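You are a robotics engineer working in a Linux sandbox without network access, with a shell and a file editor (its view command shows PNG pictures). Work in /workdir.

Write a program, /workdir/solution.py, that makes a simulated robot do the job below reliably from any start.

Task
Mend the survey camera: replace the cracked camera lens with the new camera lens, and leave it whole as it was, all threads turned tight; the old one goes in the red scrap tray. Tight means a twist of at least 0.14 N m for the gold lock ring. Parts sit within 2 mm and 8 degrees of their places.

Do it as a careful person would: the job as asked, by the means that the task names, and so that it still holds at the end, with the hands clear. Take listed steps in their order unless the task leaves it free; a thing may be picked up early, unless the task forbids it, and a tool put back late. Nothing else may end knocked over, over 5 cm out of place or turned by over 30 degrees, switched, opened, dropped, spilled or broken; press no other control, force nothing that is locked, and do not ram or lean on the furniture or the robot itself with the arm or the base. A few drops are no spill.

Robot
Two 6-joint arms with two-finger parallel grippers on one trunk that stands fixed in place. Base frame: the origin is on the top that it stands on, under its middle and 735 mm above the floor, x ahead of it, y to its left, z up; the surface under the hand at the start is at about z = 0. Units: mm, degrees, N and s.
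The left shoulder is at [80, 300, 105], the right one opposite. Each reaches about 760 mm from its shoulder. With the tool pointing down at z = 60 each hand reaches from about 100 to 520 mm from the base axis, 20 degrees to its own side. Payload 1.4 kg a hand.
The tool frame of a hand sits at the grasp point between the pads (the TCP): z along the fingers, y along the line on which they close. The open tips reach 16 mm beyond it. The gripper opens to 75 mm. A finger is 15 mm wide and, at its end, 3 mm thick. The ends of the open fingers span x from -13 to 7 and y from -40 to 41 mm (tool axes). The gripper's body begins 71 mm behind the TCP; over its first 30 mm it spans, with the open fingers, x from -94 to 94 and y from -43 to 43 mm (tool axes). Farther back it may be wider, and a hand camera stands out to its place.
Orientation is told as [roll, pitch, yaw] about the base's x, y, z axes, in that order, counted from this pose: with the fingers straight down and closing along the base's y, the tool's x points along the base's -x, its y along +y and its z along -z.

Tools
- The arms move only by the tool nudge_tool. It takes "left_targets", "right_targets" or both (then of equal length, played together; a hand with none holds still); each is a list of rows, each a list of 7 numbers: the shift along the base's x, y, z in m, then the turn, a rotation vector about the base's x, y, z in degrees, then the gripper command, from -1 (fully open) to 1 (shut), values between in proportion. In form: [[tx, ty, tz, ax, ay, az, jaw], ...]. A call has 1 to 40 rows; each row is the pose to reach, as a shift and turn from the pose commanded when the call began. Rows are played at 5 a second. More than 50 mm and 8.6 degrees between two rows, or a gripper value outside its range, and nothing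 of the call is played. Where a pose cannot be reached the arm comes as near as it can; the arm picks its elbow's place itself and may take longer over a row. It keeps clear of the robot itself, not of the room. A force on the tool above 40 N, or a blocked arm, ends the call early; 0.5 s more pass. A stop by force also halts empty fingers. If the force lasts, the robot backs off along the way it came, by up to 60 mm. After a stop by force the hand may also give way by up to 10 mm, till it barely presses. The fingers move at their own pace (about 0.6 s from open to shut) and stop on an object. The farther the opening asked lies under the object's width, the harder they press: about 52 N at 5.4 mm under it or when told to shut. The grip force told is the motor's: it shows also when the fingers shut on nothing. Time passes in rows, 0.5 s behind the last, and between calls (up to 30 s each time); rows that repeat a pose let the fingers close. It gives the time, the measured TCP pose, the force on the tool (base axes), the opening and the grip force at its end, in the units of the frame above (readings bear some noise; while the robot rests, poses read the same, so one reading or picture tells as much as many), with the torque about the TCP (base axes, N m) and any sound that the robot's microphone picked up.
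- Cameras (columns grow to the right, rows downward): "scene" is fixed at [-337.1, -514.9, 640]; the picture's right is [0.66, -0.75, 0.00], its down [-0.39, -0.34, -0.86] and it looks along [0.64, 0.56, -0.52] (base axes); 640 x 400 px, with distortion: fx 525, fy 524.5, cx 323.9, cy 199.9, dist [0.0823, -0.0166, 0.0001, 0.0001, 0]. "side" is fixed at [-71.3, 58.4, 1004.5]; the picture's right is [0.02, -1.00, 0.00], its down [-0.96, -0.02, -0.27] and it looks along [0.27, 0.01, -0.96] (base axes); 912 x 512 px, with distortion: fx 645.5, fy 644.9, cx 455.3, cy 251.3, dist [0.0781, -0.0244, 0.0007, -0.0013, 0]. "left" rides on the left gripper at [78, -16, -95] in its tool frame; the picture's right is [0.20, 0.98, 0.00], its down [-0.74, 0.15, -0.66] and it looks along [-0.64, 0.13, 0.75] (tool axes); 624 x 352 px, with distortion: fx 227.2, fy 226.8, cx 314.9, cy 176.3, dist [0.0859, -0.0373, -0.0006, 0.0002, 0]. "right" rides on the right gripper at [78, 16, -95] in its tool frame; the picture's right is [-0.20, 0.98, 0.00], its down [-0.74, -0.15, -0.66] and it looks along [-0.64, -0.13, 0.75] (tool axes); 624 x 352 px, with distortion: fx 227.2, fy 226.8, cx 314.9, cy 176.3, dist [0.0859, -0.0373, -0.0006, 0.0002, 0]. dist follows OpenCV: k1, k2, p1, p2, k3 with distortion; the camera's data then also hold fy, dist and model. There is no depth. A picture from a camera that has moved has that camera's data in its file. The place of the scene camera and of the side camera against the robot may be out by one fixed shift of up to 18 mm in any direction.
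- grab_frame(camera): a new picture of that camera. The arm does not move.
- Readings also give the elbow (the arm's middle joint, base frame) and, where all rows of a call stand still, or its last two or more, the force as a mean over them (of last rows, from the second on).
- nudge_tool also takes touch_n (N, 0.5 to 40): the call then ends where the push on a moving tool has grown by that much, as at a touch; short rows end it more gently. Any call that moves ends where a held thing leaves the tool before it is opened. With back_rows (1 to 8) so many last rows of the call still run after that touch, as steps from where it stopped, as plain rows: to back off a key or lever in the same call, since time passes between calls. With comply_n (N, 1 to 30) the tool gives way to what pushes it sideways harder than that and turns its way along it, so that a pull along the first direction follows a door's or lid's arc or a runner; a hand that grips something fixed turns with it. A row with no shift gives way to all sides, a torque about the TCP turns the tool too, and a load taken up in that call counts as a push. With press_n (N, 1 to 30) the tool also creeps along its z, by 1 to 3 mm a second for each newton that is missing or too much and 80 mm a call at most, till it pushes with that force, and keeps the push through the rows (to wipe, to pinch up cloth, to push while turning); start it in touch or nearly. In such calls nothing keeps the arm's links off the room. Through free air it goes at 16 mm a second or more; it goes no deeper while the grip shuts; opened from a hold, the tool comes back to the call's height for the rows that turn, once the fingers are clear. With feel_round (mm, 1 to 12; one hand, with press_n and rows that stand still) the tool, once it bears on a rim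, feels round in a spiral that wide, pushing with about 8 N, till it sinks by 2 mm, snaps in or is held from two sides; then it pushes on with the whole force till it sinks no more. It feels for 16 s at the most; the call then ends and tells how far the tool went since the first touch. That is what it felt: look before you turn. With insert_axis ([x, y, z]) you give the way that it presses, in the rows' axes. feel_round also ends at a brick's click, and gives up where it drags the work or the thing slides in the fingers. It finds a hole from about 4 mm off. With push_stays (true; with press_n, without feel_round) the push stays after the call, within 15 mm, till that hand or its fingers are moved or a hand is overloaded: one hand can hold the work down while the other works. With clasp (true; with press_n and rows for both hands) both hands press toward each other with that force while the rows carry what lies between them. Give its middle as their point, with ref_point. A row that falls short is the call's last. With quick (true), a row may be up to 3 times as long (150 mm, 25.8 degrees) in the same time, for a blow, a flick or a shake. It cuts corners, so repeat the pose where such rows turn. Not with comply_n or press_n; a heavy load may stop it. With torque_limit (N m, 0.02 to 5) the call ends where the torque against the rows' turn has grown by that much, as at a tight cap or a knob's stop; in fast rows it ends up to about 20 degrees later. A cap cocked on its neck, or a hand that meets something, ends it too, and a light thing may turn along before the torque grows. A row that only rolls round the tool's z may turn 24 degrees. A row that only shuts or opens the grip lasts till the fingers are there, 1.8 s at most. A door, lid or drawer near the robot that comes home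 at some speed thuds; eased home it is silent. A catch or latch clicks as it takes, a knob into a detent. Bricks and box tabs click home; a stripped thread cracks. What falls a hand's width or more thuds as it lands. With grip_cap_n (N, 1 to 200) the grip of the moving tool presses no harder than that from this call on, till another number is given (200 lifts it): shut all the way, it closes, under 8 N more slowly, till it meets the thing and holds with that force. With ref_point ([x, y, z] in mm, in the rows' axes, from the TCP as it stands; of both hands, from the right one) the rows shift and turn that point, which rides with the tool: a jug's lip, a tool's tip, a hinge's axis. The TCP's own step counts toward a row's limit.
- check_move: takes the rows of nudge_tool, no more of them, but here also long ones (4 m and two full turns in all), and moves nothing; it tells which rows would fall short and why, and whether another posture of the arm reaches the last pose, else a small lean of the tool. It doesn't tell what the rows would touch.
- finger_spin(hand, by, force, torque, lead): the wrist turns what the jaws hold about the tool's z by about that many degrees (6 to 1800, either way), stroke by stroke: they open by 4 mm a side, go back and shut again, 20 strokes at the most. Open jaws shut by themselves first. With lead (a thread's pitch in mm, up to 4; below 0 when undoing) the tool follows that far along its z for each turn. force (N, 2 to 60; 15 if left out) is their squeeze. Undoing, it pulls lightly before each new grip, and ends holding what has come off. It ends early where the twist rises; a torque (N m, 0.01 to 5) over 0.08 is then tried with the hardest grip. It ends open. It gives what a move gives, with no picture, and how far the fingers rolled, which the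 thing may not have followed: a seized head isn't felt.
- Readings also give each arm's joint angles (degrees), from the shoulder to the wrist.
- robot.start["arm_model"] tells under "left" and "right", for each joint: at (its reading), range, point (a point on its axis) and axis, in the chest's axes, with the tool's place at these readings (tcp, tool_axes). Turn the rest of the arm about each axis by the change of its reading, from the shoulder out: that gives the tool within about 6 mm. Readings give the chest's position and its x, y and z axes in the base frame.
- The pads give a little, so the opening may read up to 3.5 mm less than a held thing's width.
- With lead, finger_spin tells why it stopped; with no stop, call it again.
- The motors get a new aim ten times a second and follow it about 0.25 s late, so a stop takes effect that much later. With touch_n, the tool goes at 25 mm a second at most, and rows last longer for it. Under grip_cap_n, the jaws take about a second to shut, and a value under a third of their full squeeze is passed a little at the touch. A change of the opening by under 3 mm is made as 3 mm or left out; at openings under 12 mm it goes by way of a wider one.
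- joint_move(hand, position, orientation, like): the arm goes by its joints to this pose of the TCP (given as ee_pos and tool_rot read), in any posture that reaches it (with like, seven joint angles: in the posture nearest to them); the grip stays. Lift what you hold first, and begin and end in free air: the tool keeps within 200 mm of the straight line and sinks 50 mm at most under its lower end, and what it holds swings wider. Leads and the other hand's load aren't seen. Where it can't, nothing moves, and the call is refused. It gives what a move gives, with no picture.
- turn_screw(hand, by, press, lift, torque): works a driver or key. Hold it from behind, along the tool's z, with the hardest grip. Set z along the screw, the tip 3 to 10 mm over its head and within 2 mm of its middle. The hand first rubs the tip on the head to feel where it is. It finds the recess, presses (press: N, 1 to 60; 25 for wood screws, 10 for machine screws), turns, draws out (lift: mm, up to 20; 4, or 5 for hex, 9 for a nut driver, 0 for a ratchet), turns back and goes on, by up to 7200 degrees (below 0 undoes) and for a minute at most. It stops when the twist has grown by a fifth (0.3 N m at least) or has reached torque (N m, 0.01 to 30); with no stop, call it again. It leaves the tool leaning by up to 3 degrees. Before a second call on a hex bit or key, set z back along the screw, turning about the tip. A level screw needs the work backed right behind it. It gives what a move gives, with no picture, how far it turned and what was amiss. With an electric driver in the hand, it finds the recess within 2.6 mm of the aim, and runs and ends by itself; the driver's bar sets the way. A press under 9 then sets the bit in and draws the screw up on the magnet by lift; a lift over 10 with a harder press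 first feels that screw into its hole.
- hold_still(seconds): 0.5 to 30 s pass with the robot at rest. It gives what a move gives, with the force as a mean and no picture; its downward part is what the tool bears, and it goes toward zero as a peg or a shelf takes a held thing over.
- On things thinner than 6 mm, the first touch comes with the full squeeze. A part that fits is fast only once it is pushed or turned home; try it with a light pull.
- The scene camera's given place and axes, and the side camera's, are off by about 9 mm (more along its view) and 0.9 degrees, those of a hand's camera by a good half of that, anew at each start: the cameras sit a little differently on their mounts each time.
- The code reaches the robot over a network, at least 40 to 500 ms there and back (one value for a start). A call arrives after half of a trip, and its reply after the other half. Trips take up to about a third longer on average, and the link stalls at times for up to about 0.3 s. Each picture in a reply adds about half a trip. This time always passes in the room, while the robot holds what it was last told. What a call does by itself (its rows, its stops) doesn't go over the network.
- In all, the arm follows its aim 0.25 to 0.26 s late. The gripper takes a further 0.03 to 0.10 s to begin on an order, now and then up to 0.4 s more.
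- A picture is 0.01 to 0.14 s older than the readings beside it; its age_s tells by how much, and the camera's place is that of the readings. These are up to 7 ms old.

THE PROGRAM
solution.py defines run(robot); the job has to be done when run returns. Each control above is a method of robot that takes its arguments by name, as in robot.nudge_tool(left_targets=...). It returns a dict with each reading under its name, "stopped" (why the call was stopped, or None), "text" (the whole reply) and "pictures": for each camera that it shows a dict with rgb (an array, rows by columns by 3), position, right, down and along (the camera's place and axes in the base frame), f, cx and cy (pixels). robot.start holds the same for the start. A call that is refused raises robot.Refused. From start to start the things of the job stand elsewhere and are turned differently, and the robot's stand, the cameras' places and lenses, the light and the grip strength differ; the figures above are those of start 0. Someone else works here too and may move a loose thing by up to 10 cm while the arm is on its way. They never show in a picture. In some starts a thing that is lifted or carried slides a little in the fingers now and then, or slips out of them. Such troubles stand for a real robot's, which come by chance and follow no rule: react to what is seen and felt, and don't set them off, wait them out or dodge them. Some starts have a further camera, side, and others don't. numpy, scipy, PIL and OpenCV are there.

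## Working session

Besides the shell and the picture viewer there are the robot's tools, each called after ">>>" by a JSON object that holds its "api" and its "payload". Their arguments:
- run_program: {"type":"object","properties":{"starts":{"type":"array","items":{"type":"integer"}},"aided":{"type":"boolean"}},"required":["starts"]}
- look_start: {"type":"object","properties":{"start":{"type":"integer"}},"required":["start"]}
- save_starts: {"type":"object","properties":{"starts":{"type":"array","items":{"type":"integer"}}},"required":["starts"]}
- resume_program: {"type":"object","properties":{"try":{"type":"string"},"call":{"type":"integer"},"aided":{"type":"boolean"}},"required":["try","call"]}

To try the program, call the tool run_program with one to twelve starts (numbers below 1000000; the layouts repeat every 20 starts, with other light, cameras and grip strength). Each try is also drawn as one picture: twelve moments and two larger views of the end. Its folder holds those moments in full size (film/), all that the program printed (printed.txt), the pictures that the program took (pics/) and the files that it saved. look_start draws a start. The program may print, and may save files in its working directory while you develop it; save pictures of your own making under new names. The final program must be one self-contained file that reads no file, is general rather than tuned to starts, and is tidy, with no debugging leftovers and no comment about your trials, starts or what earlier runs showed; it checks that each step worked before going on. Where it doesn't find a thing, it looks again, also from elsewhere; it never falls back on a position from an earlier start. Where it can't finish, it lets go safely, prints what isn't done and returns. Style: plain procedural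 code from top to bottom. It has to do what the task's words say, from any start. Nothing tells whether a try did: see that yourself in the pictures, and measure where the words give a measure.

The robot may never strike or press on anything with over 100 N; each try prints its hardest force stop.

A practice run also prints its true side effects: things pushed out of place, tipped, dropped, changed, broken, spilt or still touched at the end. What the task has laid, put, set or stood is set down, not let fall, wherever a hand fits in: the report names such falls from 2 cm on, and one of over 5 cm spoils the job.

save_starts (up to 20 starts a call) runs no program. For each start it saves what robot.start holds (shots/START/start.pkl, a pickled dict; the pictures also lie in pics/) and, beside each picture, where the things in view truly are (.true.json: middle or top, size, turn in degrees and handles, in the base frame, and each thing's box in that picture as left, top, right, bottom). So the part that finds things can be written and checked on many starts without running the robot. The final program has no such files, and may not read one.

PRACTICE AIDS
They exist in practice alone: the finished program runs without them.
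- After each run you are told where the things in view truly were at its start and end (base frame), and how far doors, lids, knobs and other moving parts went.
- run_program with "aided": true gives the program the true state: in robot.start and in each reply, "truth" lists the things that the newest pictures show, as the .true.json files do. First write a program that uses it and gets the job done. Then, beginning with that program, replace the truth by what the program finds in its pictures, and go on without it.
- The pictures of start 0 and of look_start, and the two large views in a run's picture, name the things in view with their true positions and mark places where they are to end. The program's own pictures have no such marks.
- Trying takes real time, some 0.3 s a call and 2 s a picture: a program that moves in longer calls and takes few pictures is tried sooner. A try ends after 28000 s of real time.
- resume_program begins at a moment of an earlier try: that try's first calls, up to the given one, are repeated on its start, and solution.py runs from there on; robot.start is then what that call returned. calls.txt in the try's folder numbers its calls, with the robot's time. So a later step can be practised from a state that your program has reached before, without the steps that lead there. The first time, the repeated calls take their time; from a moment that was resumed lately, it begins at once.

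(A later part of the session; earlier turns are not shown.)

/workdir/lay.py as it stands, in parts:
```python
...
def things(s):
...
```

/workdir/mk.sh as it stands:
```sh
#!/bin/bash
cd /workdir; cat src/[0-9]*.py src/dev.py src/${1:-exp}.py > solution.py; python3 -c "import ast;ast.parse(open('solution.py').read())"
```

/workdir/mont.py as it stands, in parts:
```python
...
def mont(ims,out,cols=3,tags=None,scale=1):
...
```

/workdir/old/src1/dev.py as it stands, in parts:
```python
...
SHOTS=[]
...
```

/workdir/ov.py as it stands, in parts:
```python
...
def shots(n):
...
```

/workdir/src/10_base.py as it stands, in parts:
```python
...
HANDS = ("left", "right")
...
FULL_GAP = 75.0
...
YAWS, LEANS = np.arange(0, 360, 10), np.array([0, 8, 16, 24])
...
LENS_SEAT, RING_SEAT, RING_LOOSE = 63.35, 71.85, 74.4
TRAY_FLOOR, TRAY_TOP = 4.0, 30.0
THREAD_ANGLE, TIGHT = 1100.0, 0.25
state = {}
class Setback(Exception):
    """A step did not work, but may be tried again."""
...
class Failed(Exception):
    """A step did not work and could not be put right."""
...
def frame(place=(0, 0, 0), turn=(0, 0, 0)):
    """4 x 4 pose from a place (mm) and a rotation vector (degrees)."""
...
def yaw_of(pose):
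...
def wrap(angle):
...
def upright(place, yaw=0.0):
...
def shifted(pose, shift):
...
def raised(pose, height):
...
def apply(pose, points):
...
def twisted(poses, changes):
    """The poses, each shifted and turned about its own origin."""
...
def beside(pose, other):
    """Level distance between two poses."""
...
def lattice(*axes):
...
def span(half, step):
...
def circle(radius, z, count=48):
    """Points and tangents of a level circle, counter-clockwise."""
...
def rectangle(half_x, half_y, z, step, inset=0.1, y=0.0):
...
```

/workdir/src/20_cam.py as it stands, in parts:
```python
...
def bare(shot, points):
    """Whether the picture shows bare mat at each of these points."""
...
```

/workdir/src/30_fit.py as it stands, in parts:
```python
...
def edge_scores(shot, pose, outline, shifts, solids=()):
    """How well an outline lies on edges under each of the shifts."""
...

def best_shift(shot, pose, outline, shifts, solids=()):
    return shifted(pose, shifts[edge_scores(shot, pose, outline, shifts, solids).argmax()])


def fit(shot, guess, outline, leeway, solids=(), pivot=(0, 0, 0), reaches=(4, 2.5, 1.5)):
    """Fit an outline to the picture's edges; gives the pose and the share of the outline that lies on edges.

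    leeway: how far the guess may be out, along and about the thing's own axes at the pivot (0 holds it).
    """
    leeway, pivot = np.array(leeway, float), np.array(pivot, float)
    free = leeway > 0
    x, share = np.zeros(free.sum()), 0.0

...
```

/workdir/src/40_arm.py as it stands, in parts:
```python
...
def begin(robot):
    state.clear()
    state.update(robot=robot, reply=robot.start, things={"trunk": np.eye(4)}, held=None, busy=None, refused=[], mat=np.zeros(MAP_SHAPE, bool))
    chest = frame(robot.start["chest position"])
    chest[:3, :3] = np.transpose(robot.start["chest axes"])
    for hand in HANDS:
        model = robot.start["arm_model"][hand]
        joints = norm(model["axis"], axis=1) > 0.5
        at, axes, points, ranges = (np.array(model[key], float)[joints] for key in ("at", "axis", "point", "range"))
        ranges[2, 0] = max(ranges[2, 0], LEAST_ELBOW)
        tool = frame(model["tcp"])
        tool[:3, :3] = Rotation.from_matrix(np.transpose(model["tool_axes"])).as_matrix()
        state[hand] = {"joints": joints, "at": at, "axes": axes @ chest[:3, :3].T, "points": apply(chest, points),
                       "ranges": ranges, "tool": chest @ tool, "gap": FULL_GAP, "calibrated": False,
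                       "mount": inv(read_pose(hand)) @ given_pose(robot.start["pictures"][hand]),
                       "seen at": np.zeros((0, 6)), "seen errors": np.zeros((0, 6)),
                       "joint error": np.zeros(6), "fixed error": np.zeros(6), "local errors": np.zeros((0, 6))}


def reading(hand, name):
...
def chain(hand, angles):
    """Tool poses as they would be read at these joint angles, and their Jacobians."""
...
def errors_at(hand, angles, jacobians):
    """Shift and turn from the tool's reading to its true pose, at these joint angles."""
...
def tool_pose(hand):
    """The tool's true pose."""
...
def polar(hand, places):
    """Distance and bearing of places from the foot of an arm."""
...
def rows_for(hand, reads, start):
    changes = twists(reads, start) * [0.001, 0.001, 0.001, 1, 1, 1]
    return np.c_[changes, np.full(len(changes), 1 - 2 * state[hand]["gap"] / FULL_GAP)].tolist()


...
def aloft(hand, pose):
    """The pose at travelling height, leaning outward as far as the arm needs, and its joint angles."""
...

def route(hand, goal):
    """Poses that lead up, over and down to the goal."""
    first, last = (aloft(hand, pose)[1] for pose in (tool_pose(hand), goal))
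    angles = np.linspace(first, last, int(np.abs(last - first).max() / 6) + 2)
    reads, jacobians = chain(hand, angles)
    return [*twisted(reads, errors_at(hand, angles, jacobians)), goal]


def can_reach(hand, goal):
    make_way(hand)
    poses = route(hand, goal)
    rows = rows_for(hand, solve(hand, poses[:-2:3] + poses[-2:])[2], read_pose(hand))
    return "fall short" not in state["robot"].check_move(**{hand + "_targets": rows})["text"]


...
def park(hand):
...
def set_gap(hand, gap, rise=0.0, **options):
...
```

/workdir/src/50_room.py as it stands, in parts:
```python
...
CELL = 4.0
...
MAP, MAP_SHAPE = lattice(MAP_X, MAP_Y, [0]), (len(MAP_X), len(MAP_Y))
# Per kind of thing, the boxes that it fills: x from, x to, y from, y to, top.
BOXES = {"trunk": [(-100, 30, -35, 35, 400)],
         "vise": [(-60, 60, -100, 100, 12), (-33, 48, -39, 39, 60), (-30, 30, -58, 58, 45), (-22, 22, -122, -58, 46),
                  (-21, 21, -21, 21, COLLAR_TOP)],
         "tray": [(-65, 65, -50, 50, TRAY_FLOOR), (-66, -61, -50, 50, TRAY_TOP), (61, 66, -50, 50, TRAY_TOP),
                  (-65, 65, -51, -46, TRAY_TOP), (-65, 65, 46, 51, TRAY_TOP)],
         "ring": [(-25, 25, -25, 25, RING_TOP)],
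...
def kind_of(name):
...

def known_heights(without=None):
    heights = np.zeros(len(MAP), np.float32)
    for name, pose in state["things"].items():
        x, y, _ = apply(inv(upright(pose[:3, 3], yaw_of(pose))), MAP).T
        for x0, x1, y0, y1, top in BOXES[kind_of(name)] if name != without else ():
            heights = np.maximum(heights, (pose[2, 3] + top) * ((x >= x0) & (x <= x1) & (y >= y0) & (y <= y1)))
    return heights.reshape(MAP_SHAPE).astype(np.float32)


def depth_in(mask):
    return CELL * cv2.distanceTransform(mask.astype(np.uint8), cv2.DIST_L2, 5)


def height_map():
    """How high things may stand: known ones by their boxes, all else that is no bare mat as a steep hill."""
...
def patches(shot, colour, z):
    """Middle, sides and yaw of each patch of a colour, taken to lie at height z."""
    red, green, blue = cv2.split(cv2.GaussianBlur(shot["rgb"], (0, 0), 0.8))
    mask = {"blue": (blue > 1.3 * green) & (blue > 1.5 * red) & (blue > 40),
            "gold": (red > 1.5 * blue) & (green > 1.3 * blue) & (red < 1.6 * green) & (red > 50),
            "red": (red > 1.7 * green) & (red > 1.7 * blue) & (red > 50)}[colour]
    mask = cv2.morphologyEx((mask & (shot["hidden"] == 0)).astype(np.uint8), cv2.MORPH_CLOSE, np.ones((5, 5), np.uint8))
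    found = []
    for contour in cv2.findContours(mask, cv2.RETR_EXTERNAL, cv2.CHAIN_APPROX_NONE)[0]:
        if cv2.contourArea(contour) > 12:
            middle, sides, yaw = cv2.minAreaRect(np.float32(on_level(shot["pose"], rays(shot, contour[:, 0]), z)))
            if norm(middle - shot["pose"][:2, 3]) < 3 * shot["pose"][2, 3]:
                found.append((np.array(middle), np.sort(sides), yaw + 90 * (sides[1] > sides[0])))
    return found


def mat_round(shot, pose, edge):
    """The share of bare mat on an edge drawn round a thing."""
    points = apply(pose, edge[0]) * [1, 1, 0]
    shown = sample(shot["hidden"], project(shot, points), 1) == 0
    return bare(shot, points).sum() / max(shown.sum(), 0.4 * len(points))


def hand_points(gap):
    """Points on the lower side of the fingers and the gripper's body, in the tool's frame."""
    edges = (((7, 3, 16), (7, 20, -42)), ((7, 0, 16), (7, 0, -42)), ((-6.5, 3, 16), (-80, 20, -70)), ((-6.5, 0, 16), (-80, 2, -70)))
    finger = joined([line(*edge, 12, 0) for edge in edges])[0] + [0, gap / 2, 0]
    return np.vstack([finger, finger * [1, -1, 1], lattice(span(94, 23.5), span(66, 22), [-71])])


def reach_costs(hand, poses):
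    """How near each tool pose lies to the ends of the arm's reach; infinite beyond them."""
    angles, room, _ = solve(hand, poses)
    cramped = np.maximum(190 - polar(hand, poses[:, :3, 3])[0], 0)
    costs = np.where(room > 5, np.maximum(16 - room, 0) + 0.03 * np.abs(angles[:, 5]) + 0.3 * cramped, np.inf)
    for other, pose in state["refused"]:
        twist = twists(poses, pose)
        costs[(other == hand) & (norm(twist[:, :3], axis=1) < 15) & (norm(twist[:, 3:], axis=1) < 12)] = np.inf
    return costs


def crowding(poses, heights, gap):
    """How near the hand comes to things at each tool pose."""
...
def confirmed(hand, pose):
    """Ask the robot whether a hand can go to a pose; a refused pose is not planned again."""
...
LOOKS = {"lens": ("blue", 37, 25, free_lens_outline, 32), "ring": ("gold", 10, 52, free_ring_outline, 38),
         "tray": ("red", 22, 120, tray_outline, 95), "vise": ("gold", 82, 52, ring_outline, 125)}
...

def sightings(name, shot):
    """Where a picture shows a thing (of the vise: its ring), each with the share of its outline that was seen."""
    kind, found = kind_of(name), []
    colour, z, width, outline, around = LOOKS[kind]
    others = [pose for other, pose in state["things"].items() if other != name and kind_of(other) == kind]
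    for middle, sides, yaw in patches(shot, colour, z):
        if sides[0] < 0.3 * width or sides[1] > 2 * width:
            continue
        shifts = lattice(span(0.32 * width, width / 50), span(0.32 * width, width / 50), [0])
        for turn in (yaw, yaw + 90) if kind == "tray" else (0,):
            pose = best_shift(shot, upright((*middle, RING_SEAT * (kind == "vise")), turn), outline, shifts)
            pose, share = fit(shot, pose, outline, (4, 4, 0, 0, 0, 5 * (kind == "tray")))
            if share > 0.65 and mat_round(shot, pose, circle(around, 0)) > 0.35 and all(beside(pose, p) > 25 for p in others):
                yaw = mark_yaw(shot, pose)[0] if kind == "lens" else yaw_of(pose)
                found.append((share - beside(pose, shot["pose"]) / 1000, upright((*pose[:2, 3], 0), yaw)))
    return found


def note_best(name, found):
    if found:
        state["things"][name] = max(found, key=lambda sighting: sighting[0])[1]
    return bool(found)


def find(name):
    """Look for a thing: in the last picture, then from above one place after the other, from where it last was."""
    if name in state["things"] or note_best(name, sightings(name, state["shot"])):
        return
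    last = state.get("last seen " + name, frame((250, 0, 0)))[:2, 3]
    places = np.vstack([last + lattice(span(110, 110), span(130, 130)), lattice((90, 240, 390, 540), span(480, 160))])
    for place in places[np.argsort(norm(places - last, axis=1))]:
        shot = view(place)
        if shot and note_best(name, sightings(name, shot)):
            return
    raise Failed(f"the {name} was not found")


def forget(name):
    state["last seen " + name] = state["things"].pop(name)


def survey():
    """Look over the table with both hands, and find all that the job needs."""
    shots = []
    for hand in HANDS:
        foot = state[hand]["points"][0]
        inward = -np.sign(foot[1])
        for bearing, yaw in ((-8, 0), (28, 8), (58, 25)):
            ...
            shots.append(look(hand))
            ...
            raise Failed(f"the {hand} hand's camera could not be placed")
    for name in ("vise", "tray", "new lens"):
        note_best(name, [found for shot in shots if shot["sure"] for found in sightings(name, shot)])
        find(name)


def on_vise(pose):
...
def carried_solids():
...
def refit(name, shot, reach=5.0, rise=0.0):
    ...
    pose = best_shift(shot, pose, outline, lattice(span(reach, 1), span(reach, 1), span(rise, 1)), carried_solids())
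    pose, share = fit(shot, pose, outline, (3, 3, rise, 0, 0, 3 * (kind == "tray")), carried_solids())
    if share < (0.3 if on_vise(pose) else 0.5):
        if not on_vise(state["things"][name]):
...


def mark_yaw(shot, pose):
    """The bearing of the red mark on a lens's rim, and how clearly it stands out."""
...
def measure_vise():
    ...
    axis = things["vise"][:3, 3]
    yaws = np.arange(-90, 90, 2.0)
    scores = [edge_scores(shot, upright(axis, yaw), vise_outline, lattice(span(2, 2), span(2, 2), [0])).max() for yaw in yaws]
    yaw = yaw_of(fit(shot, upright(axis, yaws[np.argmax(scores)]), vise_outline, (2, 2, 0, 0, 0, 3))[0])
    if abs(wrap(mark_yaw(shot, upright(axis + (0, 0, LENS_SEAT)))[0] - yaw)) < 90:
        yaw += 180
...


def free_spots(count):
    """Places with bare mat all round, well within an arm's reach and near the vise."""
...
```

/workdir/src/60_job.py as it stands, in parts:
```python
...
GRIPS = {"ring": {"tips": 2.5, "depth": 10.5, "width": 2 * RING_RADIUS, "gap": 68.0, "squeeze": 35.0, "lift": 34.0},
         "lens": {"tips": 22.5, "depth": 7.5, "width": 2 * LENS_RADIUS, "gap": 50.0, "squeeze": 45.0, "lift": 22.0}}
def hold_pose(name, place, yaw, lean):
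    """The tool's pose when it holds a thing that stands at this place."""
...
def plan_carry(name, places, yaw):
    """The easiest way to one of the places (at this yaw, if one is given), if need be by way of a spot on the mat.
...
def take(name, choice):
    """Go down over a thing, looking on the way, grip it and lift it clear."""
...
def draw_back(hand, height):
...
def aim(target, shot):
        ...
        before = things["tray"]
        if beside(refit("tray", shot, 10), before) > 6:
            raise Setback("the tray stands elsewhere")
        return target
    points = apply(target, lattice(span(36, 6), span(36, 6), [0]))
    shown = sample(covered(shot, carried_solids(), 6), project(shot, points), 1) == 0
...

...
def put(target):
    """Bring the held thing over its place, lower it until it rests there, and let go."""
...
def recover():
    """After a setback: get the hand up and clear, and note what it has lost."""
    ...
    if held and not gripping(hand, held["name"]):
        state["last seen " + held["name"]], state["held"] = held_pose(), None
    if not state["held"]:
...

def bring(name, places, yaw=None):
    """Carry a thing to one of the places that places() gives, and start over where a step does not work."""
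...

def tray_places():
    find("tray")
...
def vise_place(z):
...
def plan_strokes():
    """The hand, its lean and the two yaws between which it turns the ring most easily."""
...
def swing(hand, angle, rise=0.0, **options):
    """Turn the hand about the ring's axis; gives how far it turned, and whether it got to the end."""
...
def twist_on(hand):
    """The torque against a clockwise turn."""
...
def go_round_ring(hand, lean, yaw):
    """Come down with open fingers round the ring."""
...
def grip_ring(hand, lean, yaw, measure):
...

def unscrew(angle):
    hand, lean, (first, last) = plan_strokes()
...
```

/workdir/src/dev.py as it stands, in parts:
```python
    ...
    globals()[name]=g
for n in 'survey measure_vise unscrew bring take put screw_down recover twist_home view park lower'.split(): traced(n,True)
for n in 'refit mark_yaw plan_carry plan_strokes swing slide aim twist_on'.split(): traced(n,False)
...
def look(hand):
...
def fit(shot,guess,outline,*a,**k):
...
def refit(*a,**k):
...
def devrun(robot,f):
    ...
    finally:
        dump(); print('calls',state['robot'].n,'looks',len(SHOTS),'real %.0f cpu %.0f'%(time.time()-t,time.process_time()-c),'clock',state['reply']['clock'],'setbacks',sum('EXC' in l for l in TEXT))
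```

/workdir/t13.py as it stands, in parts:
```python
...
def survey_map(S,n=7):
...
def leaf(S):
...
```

View /workdir/v/a.png

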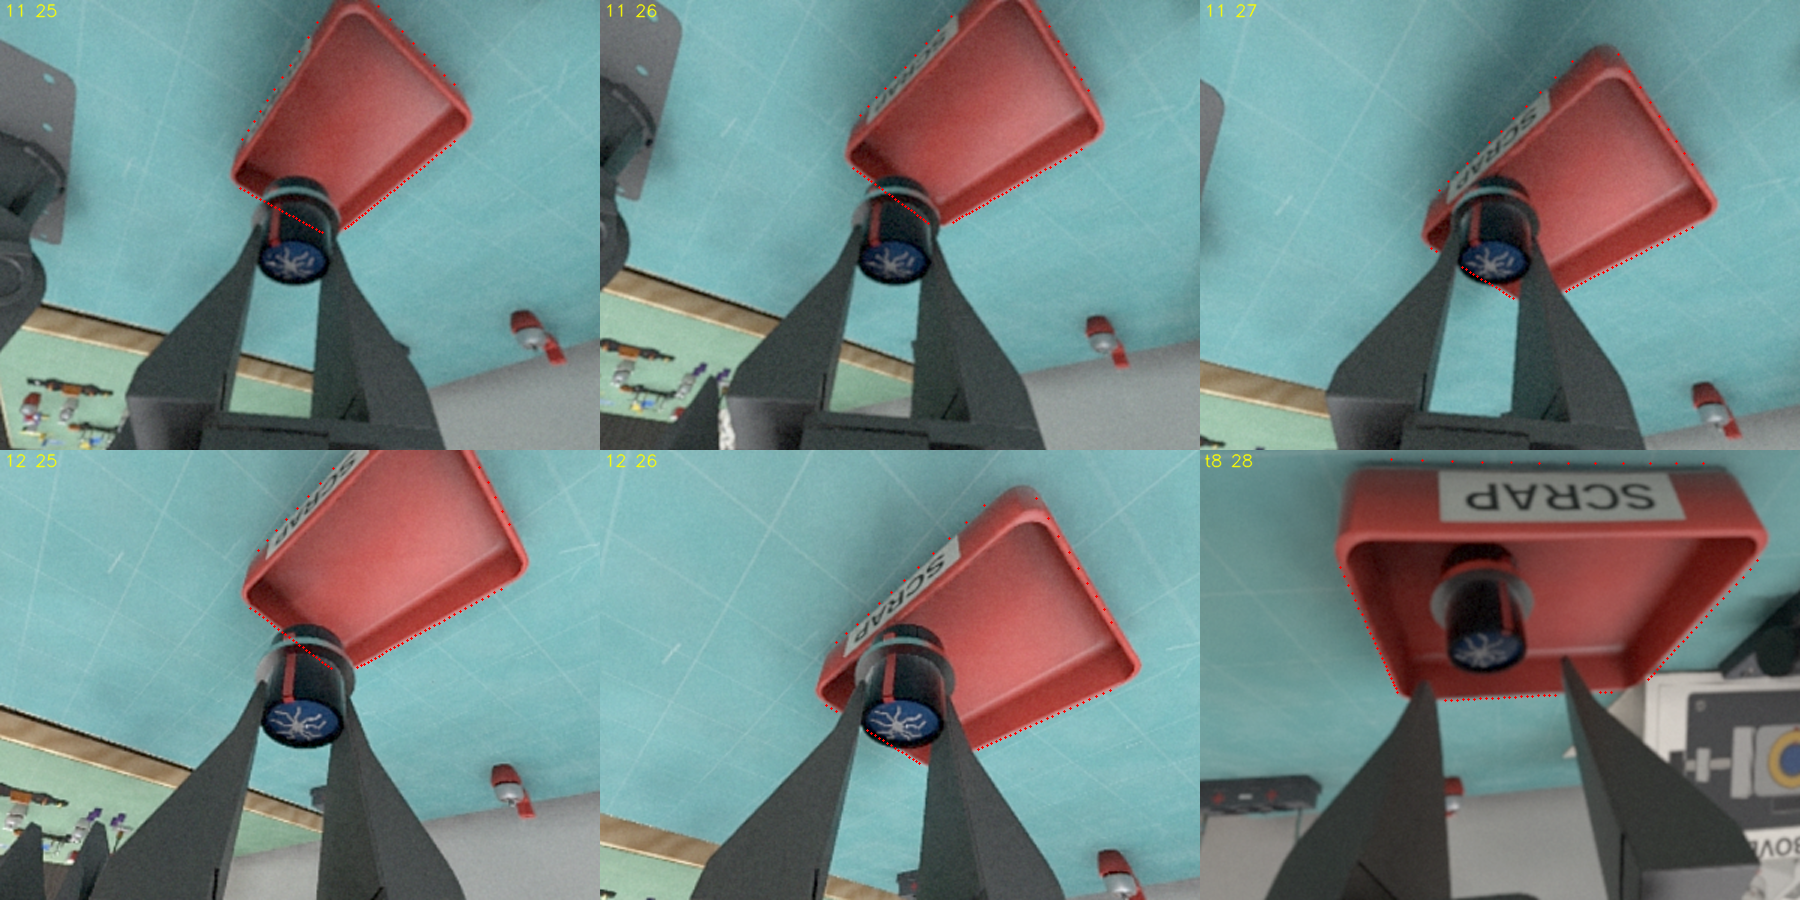

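```bash
cd /workdir; cp -r src old/src2; python3 - <<'E'
def sub(p,a,b):
    s=open(p).read(); assert a in s,(p,a); open(p,'w').write(s.replace(a,b,1))
def between(p,a,b,new):
    s=open(p).read(); i=s.index(a); j=s.index(b,i) if b else len(s); open(p,'w').write(s[:i]+new+s[j:])
p='src/40_arm.py'
sub(p,'''    state.update(robot=robot, reply=robot.start, things={"trunk": np.eye(4)}, held=None, busy=None, refused=[], mat=np.zeros(MAP_SHAPE, bool))
''','''    state.update(robot=robot, reply=robot.start, things={"trunk": np.eye(4)}, lost={}, held=None, busy=None,
                 refused=[], mat=np.zeros(MAP_SHAPE, bool), thread=0.0)
''')
sub(p,'''"local errors": np.zeros((0, 6))}
''','''"local errors": np.zeros((0, 6))}
        state["things"][hand + " foot"] = frame((*state[hand]["points"][0, :2], 0))
''')
sub(p,'''    return np.c_[changes, np.full''','''    for before, turn in zip(changes[:, 3:], changes[1:, 3:]):
        other_way = turn * (1 - 360 / (norm(turn) + 1e-9))
        if norm(other_way - before) < norm(turn - before) > 90:
            turn[:] = other_way
    return np.c_[changes, np.full''')
between(p,'def route(hand','def can_reach','''def drawn_in(hand, pose, radius):
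    """The pose, moved toward the arm's foot until it lies within a radius."""
    distance, bearing = polar(hand, pose[:3, 3])
    return shifted(pose, apply(upright((0, 0, 0), bearing), (min(radius - distance, 0), 0, 0)))


def route(hand, goal):
    """Poses that lead up, over and down to the goal; the arm draws in on the way where it would come near things."""
    start, heights, options = tool_pose(hand), height_map(), []
    for radius in (600, 280, 240, 200):
        stops = [start, drawn_in(hand, start, radius), drawn_in(hand, goal, radius), goal]
        stops = [aloft(hand, pose)[1] for pose in stops]
        legs = [np.linspace(a, b, int(np.abs(b - a).max() / 6 + 1.9))[1:] for a, b in zip(stops, stops[1:])]
        angles = np.vstack(stops[:1] + legs)
        reads, jacobians = chain(hand, angles)
        poses = twisted(reads, errors_at(hand, angles, jacobians))
        options.append((crowding(raised(poses, -25), heights, FULL_GAP).max() + 0.2 * len(poses), [*poses, goal]))
    return min(options, key=lambda option: option[0])[1]


''')
p='src/50_room.py'
sub(p,'''BOXES = {"trunk": [(-100, 30, -35, 35, 400)],
''','''BOXES = {"trunk": [(-100, 30, -35, 35, 400)],
         "foot": [(-45, 45, -45, 45, 140)],
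         "leaflet": [(-100 + 12 * step, 100, -216, 216, 20 * step + 15) for step in range(14)],
''')
between(p,'def known_heights','def depth_in','''def known_heights():
    heights = np.zeros(len(MAP), np.float32)
    for name, pose in state["things"].items():
        near = np.nonzero(np.abs(MAP - pose[:3, 3])[:, :2].max(axis=1) < 250)[0]
        x, y, _ = apply(inv(upright(pose[:3, 3], yaw_of(pose))), MAP[near]).T
        for x0, x1, y0, y1, top in BOXES[kind_of(name)]:
            inside = near[(x >= x0) & (x <= x1) & (y >= y0) & (y <= y1)]
            heights[inside] = np.maximum(heights[inside], pose[2, 3] + top)
    return heights.reshape(MAP_SHAPE)


''')
sub(p,'''    """Points on the lower side of the fingers and the gripper's body, in the tool's frame."""''','''    """Points on the lower side of the fingers, the gripper's body and the wrist, in the tool's frame."""''')
sub(p,"span(66, 22), [-71])])","span(66, 22), [-71]), circle(75, -190, 12)[0]])")
sub(p,'''        costs[(other == hand) & (norm(twist[:, :3], axis=1) < 15) & (norm(twist[:, 3:], axis=1) < 12)] = np.inf
''','''        there = (other == hand) & (norm(twist[:, :3], axis=1) < 15)
        costs[there] += np.where(norm(twist[there, 3:], axis=1) < 12, np.inf, 10)
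''')
sub(p,'''    return bare(shot, points).sum() / max(shown.sum(), 0.4 * len(points))
''','''    return bare(shot, points).sum() / max(shown.sum(), 0.4 * len(points))


def in_tray(pose):
    return "tray" in state["things"] and np.all(np.abs(apply(inv(state["things"]["tray"]), pose[:3, 3])[:2]) < (56, 41))
''')
between(p,'def sightings','def note_best','''def sightings(name, shot):
    """Where a picture shows a thing (of the vise: its ring), each with the share of its outline that was seen."""
    kind, found, solids = kind_of(name), [], carried_solids()
    colour, z, width, outline, around = LOOKS[kind]
    others = [pose for other, pose in state["things"].items() if other != name and kind_of(other) == kind]
    shifts = lattice(span(0.32 * width, width / 50), span(0.32 * width, width / 50), [0])
    for middle, sides, yaw in patches(shot, colour, z):
        if sides[0] < 0.3 * width or sides[1] > 2 * width:
            continue
        floor = TRAY_FLOOR if kind in ("lens", "ring") and in_tray(frame((*middle, 0))) else 0
        for turn in (yaw, yaw + 90) if kind == "tray" else (0,):
            pose = upright((*middle, RING_SEAT if kind == "vise" else floor), turn)
            pose = best_shift(shot, pose, outline, shifts, solids)
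            pose, share = fit(shot, pose, outline, (4, 4, 0, 0, 0, 5 * (kind == "tray")), solids)
            if kind == "tray":
                share -= 2 * bare(shot, apply(pose, rectangle(60, 45, TRAY_TOP, 5)[0])).mean()
            stands_free = share > 0.65 and mat_round(shot, pose, circle(around, 0)) > 0.35
            if (stands_free or floor and share > 0.4) and all(beside(pose, other) > 25 for other in others):
                bearing = mark_yaw(shot, pose)[0] if kind == "lens" else yaw_of(pose)
                found.append((share - beside(pose, shot["pose"]) / 1000, upright((*pose[:2, 3], floor), bearing)))
    return found


''')
sub(p,'state.get("last seen " + name, frame((250, 0, 0)))','state["lost"].get(name, frame((250, 0, 0)))')
sub(p,'state["last seen " + name] = state["things"].pop(name)','state["lost"][name] = state["things"].pop(name)')
sub(p,'''def survey():''','''def find_leaflet():
    """The standing leaflet, from its footprint on the mat."""
    around, best = span(240, CELL), 0.5
    for yaw in span(45, 2.5):
        x, y, _ = apply(upright((0, 0, 0), -yaw), lattice(around, around, [0])).T
        inside = (np.abs(x) < 92) & (np.abs(y) < 210)
        edging = (x > -116) & (x < 0) & (np.abs(y) < 230) & ~inside
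        kernel = (edging / edging.sum() - 6 * inside / inside.sum()).reshape(len(around), -1)
        scores = cv2.filter2D(np.float32(state["mat"]), -1, kernel, borderType=cv2.BORDER_CONSTANT)
        if scores.max() > best:
            best, state["things"]["leaflet"] = scores.max(), upright(MAP[scores.argmax()], yaw)


def survey():''')
sub(p,'''    for name in ("vise", "tray", "new lens"):''','''    find_leaflet()
    for name in ("vise", "tray", "new lens"):''')
sub(p,"if share < (0.3 if on_vise(pose) else 0.5):","if share < (0.3 if pose[2, 3] > 2 else 0.5):")
sub(p,"pose, share = fit(shot, pose, outline, (3, 3, rise, 0, 0, 3 * (kind == \"tray\")), carried_solids())","pose, share = fit(shot, pose, outline, (3, 3, rise, 0, 0, 0), carried_solids())")
p='src/60_job.py'
sub(p,'''        if beside(refit("tray", shot, 10), before) > 6:
            raise Setback("the tray stands elsewhere")
        return target
''','''        if not note_best("tray", sightings("tray", shot)):
            forget("tray")
            raise Setback("the tray is not where it was")
        if beside(things["tray"], before) > 6:
            raise Setback("the tray stands elsewhere")
        return target
''')
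sub(p,'state["last seen " + held["name"]], state["held"]','state["lost"][held["name"]], state["held"]')
between(p,'def bring(','def tray_places','''def checked_plan(name, places, yaw):
    """A plan for carrying a thing whose two ends the robot says that it can reach."""
    held = state["held"]
    pose = held["from"] if held else state["things"][name]
    for _ in range(30):
        choice, target, last = plan_carry(name, places, yaw)
        hand, lean, first = HANDS[choice[0]], LEANS[choice[1]], YAWS[choice[2]]
        ends = [hold_pose(name, end[:3, 3], first + yaw_of(end) - yaw_of(pose), lean) for end in (target, pose)]
        if all(confirmed(hand, end) for end in ends[:1 if held else 2]):
            return choice, target, last
    raise Failed(f"no hand can bring the {name} to its place")


def bring(name, places, yaw=None):
    """Carry a thing to one of the places that places() gives, and start over where a step does not work."""
    for _ in range(24):
        try:
            if not state["held"]:
                find(name)
                take(name, checked_plan(name, places(), yaw)[0])
            elif state["held"]["tries"] >= 3:
                put(checked_plan(name, free_spots(6), None)[1])
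            else:
                _, target, last = checked_plan(name, places(), yaw)
                put(target)
                if last:
                    return
        except Setback:
            recover()
    raise Failed(f"the {name} could not be brought to its place")


def persist(step, *arguments):
    """Do a step, and start it over where it does not work."""
    for _ in range(4):
        try:
            return step(*arguments)
        except Setback as setback:
            reason = str(setback)
            recover()
    raise Failed(reason)


''')
between(p,'def unscrew(',None,'''def note_turn(angle):
    """Count how far the ring is undone; it rises by a millimetre a turn until it is loose."""
    state["thread"] += angle
    state["things"]["ring"][2, 3] = np.clip(state["things"]["ring"][2, 3] + angle / 360, RING_SEAT, RING_LOOSE)


def unscrew(angle):
    """Turn the ring back until it is undone by this angle."""
    hand, lean, (first, last) = plan_strokes()
    go_round_ring(hand, lean, (first + last) / 2)
    for stroke in range(int(np.ceil((angle - state["thread"]) / (last - first)))):
        grip_ring(hand, lean, first, stroke % 3 == 0)
        note_turn(swing(hand, last - first, (last - first) / 360)[0])
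        set_gap(hand, GRIPS["ring"]["gap"])
        if stroke == 0:
            look(hand)
    swing(hand, (first - last) / 2)
    draw_back(hand, 18)


def screw_down():
    """Turn the ring until it is tight; False if it never gets tight, or does so before it is down."""
    hand, lean, (last, first) = plan_strokes()
    go_round_ring(hand, lean, (first + last) / 2)
    running, high = [0.08], 0
    for stroke in range(int((state["thread"] + THREAD_ANGLE) / (first - last)) + 1):
        grip_ring(hand, lean, first, stroke % 3 == 0)
        angle, whole = swing(hand, last - first, -2.5, torque_limit=0.17)
        if whole:
            running.append(twist_on(hand))
        high = 0
        while not whole and high < 2 and wrap(yaw_of(tool_pose(hand)) - last) > -3 and angle < first - last + 60:
            angle += max(swing(hand, -1.5)[0], 0.5)
            high = high + 1 if twist_on(hand) > np.median(running) + TIGHT else 0
        note_turn(-angle)
        set_gap(hand, GRIPS["ring"]["gap"], rise=2.0)
        if high == 2:
            break
        if stroke == 0:
            look(hand)
    swing(hand, wrap((first + last) / 2 - yaw_of(tool_pose(hand))))
    height = refit("ring", look(hand), 3, 3)[2, 3]
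    draw_back(hand, 18)
    return high == 2 and state["thread"] < 300 and height < RING_LOOSE - 0.8


# ---------------------------------------------------------------- the job

def take_ring_off():
    for spare in (110, 470, 830):
        persist(unscrew, THREAD_ANGLE + spare)
        try:
            return bring("ring", lambda: free_spots(6))
        except Stuck:
            draw_back(state["busy"], 20)
    raise Failed("the ring does not come off")


def put_ring_on():
    bring("ring", lambda: vise_place(RING_LOOSE))
    state["thread"] = THREAD_ANGLE
    return persist(screw_down)


def scrap_old_lens():
    bring("old lens", tray_places)


def fit_new_lens():
    bring("new lens", lambda: vise_place(LENS_SEAT), yaw_of(state["things"]["vise"]) + 180)


def job(robot):
    begin(robot)
    persist(survey)
    persist(measure_vise)
    take_ring_off()
    scrap_old_lens()
    fit_new_lens()
    if not put_ring_on():
        state["thread"] = min(state["thread"], 0)
        take_ring_off()
        fit_new_lens()
        if not put_ring_on():
            raise Failed("the ring does not get tight")
    park(state["busy"])
''')
sub('src/dev.py',"'survey measure_vise","'survey find measure_vise")
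sub('src/dev.py',"'setbacks',sum('EXC' in l for l in TEXT))","'thread %.0f'%state['thread'],'setbacks',[l.split('EXC')[1].split('(',1)[1][1:38] for l in TEXT if 'EXC' in l][:6])")
sub('src/dev.py',"print('calls',state['robot'].n,'looks',len(SHOTS),'real %.0f cpu %.0f'%(time.time()-t,time.process_time()-c),'clock',state['reply']['clock'],","print('cpu %.0f'%(time.process_time()-c),")
E
./mk.sh; cat > t10.py <<'E'
from t13 import *
import time
for r in sorted(glob.glob('runs/01[67]_*')):
    S=shots(r); state.clear(); state.update(mat=survey_map(S,6),things={},held=None); t=time.time(); find_leaflet(); t=time.time()-t; P=leaf(S); Q=state['things'].get('leaflet')
    tr_=[o for o in S[5]['truth']+S[4]['truth'] if 'tray' in o['name']][0]
    T=[(round(float(a),2),int(norm(b[:2,3]-tr_['centre'][:2]))) for s in S[:6] for a,b in sightings('tray',s)]
    print(r[14:],None if Q is None else (apply(inv(P),Q[:3,3])[:2],round(yaw_of(Q)-yaw_of(P),1)),'%.1f'%t,sorted(T)[::-1])
E
python3 t10.py
```

```text
1 (array([-1.94,  1.1 ]), np.float64(-0.5)) 0.1 [(0.88, 0), (0.79, 1), (0.37, 0), (0.24, 4)]
2 (array([ -1.27, -83.59]), np.float64(1.0)) 0.1 [(0.71, 1), (0.68, 1), (0.67, 1)]
3 (array([0.28, 3.99]), np.float64(1.0)) 0.1 [(0.73, 0), (0.59, 1), (0.45, 1), (0.39, 1)]
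4 (array([  0.85, -32.  ]), np.float64(1.0)) 0.1 [(0.81, 1), (0.78, 1), (0.77, 1), (0.69, 22), (0.37, 1), (0.18, 20)]
5 (array([-0.28,  3.99]), np.float64(1.5)) 0.1 [(0.37, 1)]
6 (array([-2.98,  0.31]), np.float64(-1.0)) 0.1 [(0.95, 1), (0.88, 1), (0.75, 22), (0.26, 2)]
10 (array([0.93, 2.03]), np.float64(2.0)) 0.1 [(0.46, 3)]
11 (array([-1.21,  3.94]), np.float64(0.5)) 0.1 [(0.79, 15), (0.72, 1), (0.56, 1), (0.38, 2), (0.37, 2)]
12 (array([-3.54,  2.73]), np.float64(-1.0)) 0.1 [(0.77, 22), (0.76, 2), (0.75, 2), (0.75, 1), (0.33, 20)]
13 (array([ 0.39, 77.1 ]), np.float64(0.0)) 0.1 [(0.76, 1), (0.67, 1), (0.65, 1), (0.36, 19), (0.31, 34), (0.15, 29)]
14 (array([-1.62, -3.22]), np.float64(-0.5)) 0.1 [(0.83, 1), (0.76, 1)]
7 (array([-0.97,  4.37]), np.float64(1.0)) 0.1 [(0.89, 5), (0.86, 4), (0.57, 26), (0.55, 5), (0.51, 3), (0.35, 20)]
8 None 0.1 [(0.72, 2), (0.69, 2), (0.68, 2), (0.37, 36), (0.2, 18)]
9 (array([1.24, 3.8 ]), np.float64(-0.5)) 0.1 [(0.95, 4), (0.93, 4), (0.81, 25), (0.51, 4)]
```

```bash
cd /workdir; cat > t10.py <<'E'
from t13 import *
ims=[]
for r,k in (('runs/016_start5',3),('runs/016_start5',4),('runs/017_start10',3),('runs/017_start10',4)):
    S=shots(r); s=S[k]; state.update(things={},held=None)
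    print([(m.round(),sd.round(),round(y)) for m,sd,y in patches(s,'red',22)],s['sure'])
    bare(s,np.zeros((1,3))); im=s['u8'][...,::-1].copy(); im[s['bare']>0]//=2; ims.append(im)
mont(ims,'v/a.png',2)
E
python3 t10.py
```

```text
[(array([ 617., -326.]), array([16., 77.]), 176), (array([ 516., -311.]), array([26., 29.]), 175), (array([ 245., -273.]), array([17., 66.]), 68)] True
[(array([ 621., -329.]), array([17., 72.]), 168), (array([ 518., -308.]), array([28., 32.]), 165), (array([ 231., -221.]), array([ 78., 156.]), 114)] True
[(array([ 620., -327.]), array([16., 76.]), 173), (array([ 516., -314.]), array([23., 29.]), 175), (array([ 249., -241.]), array([ 24., 131.]), 75)] True
[(array([ 622., -332.]), array([17., 72.]), 170), (array([ 516., -309.]), array([26., 32.]), 163), (array([ 233., -223.]), array([ 77., 156.]), 114)] True
```

View /workdir/v/a.png

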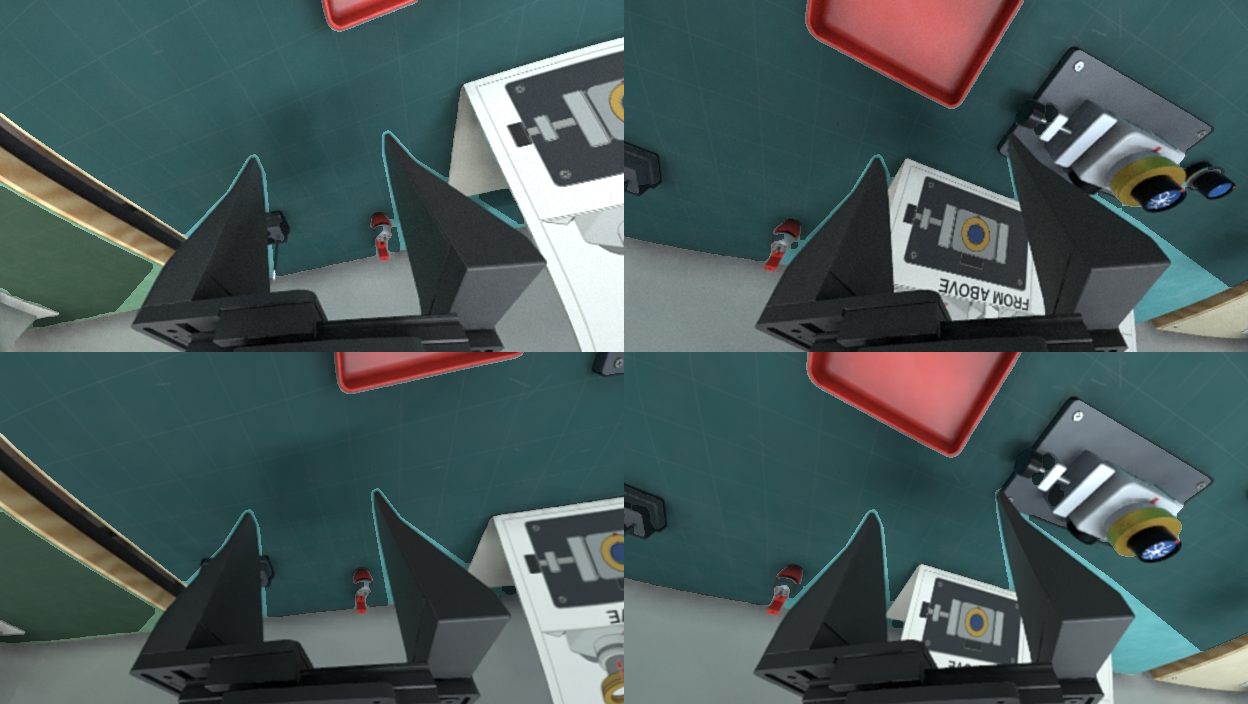

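```bash
cd /workdir; python3 - <<'E'
def sub(p,a,b):
    s=open(p).read(); assert a in s,(p,a); open(p,'w').write(s.replace(a,b,1))
def between(p,a,b,new):
    s=open(p).read(); i=s.index(a); j=s.index(b,i) if b else len(s); open(p,'w').write(s[:i]+new+s[j:])
p='src/30_fit.py'
between(p,'def best_shift','def fit(','''def best_shift(shot, poses, outline, shifts, solids=()):
    """Of one or more poses under each of the shifts, the one where an outline lies best on edges."""
    poses = np.reshape(poses, (-1, 4, 4))
    scores = np.array([edge_scores(shot, pose, outline, shifts, solids) for pose in poses])
    pose, shift = np.unravel_index(scores.argmax(), scores.shape)
    return shifted(poses[pose], shifts[shift])


''')
p='src/50_room.py'
sub(p,'"""Middle, sides and yaw of each patch','"""Middle and sides of each patch')
sub(p,'middle, sides, yaw = cv2.minAreaRect','middle, sides, _ = cv2.minAreaRect')
sub(p,'np.sort(sides), yaw + 90 * (sides[1] > sides[0])))','np.sort(sides)))')
between(p,'def mat_round','def in_tray','')
between(p,'def sightings','def note_best','''def sightings(name, shot):
    """Where a picture shows a thing (of the vise: its ring), each with a measure of how well."""
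    kind, found, solids = kind_of(name), [], carried_solids()
    colour, z, width, outline, around = LOOKS[kind]
    others = [pose for other, pose in state["things"].items() if other != name and kind_of(other) == kind]
    shifts = lattice(span(0.36 * width, width / 50), span(0.36 * width, width / 50), [0])
    for middle, sides in patches(shot, colour, z):
        if sides[0] < 0.3 * width or sides[1] > 2 * width:
            continue
        floor = TRAY_FLOOR if kind in ("lens", "ring") and in_tray(frame((*middle, 0))) else 0
        place = (*middle, RING_SEAT if kind == "vise" else floor)
        pose = best_shift(shot, [upright(place, yaw) for yaw in range(0, 180 if kind == "tray" else 1, 5)], outline, shifts, solids)
        pose, share = fit(shot, pose, outline, (4, 4, 0, 0, 0, 5 * (kind == "tray")), solids)
        free = bare(shot, apply(pose, circle(around, 0)[0]) * [1, 1, 0]).mean()
        if (share > 0.65 and free > 0.2 or floor and share > 0.4) and all(beside(pose, other) > 25 for other in others):
            yaw = mark_yaw(shot, pose)[0] if kind == "lens" else yaw_of(pose)
            found.append((share + free / 2 - beside(pose, shot["pose"]) / 1000, upright((*pose[:2, 3], floor), yaw)))
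    return found


''')
sub(p,'''    yaws = np.arange(-90, 90, 2.0)
    scores = [edge_scores(shot, upright(axis, yaw), vise_outline, lattice(span(2, 2), span(2, 2), [0])).max() for yaw in yaws]
    yaw = yaw_of(fit(shot, upright(axis, yaws[np.argmax(scores)]), vise_outline, (2, 2, 0, 0, 0, 3))[0])
''','''    pose = best_shift(shot, [upright(axis, yaw) for yaw in range(-90, 90, 2)], vise_outline, lattice(span(2, 2), span(2, 2), [0]))
    yaw = yaw_of(fit(shot, pose, vise_outline, (2, 2, 0, 0, 0, 3))[0])
''')
sub(p,'span(240, CELL), 0.5','span(240, CELL), 0.3')
E
./mk.sh; cat > t10.py <<'E'
from t13 import *
import time,lay
for r in sorted(glob.glob('runs/01[67]_*')):
    S=shots(r); state.clear(); state.update(mat=survey_map(S,6),things={},held=None); find_leaflet(); P=leaf(S); Q=state['things'].get('leaflet'); t=time.time(); T=lay.things(int(r[14:]))
    f=lambda n,m:sorted([(round(float(a),2),int(norm(b[:2,3]-T[m]['centre'][:2]))) for s in S[:6] for a,b in sightings(n,s)])[::-1][:3]
    print(r[14:],None if Q is None else apply(inv(P),Q[:3,3])[:2].round(),f('tray','red scrap tray'),f('new lens','new camera lens'),f('vise','gold lock ring'),'%.1f'%(time.time()-t))
E
python3 t10.py
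```

```text
1 [-2.  1.] [(1.14, 0), (1.11, 0), (1.05, 0)] [(1.32, 1), (0.98, 1), (0.79, 1)] [(0.81, 1), (0.74, 1), (0.14, 383)] 2.0
2 [ -1. -84.] [(1.07, 1), (1.04, 1), (0.84, 1)] [(0.96, 1), (0.89, 1), (0.86, 1)] [] 1.3
3 [0. 4.] [(1.08, 0), (0.94, 1), (0.75, 1)] [(1.19, 1)] [(1.15, 1), (0.7, 1), (0.68, 1)] 1.3
4 [  1. -32.] [(1.12, 1), (1.12, 1), (0.86, 23)] [(1.07, 0), (1.06, 0), (1.04, 1)] [] 1.6
5 [-0.  4.] [(1.22, 1), (0.66, 1), (0.63, 2)] [(1.29, 1), (1.22, 1), (0.92, 3)] [(0.94, 1), (0.94, 1), (0.91, 1)] 1.5
6 [-3.  0.] [(1.23, 1), (1.15, 1), (0.61, 2)] [(1.12, 1), (0.99, 1), (0.95, 2)] [(1.0, 1), (0.73, 1)] 1.5
10 [1. 2.] [(1.22, 0), (0.71, 3), (0.63, 3)] [(0.75, 1)] [(1.02, 0), (1.0, 0), (0.99, 0)] 1.3
11 [-1.  4.] [(1.08, 1), (1.03, 3), (1.03, 2)] [(1.01, 2), (0.98, 2)] [(1.19, 1), (0.74, 2), (0.61, 2)] 1.7
12 [-4.  3.] [(1.15, 2), (1.12, 3), (0.95, 22)] [(1.12, 3), (0.83, 3), (0.67, 3)] [(1.16, 3), (0.99, 3), (0.93, 3)] 2.0
13 [ 0. 77.] [(1.05, 1), (1.04, 1), (0.98, 1)] [(1.03, 0), (1.01, 0), (0.94, 1)] [] 1.5
14 [-2. -3.] [(1.2, 1), (1.11, 1), (0.36, 16)] [(1.21, 1), (1.11, 1), (1.01, 2)] [(0.98, 1)] 1.3
7 [-1.  4.] [(1.23, 5), (1.12, 4), (0.79, 5)] [(1.19, 5), (0.36, 6)] [(1.05, 5), (1.02, 5), (0.77, 5)] 1.6
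8 [ 1. -2.] [(1.1, 2), (0.97, 2), (0.74, 21)] [(1.12, 2), (0.85, 2), (0.85, 2)] [] 1.4
9 [1. 4.] [(1.21, 4), (1.2, 4), (0.78, 4)] [(1.31, 4), (1.18, 4), (0.59, 6)] [(0.96, 4), (0.94, 4), (0.81, 4)] 1.4
```

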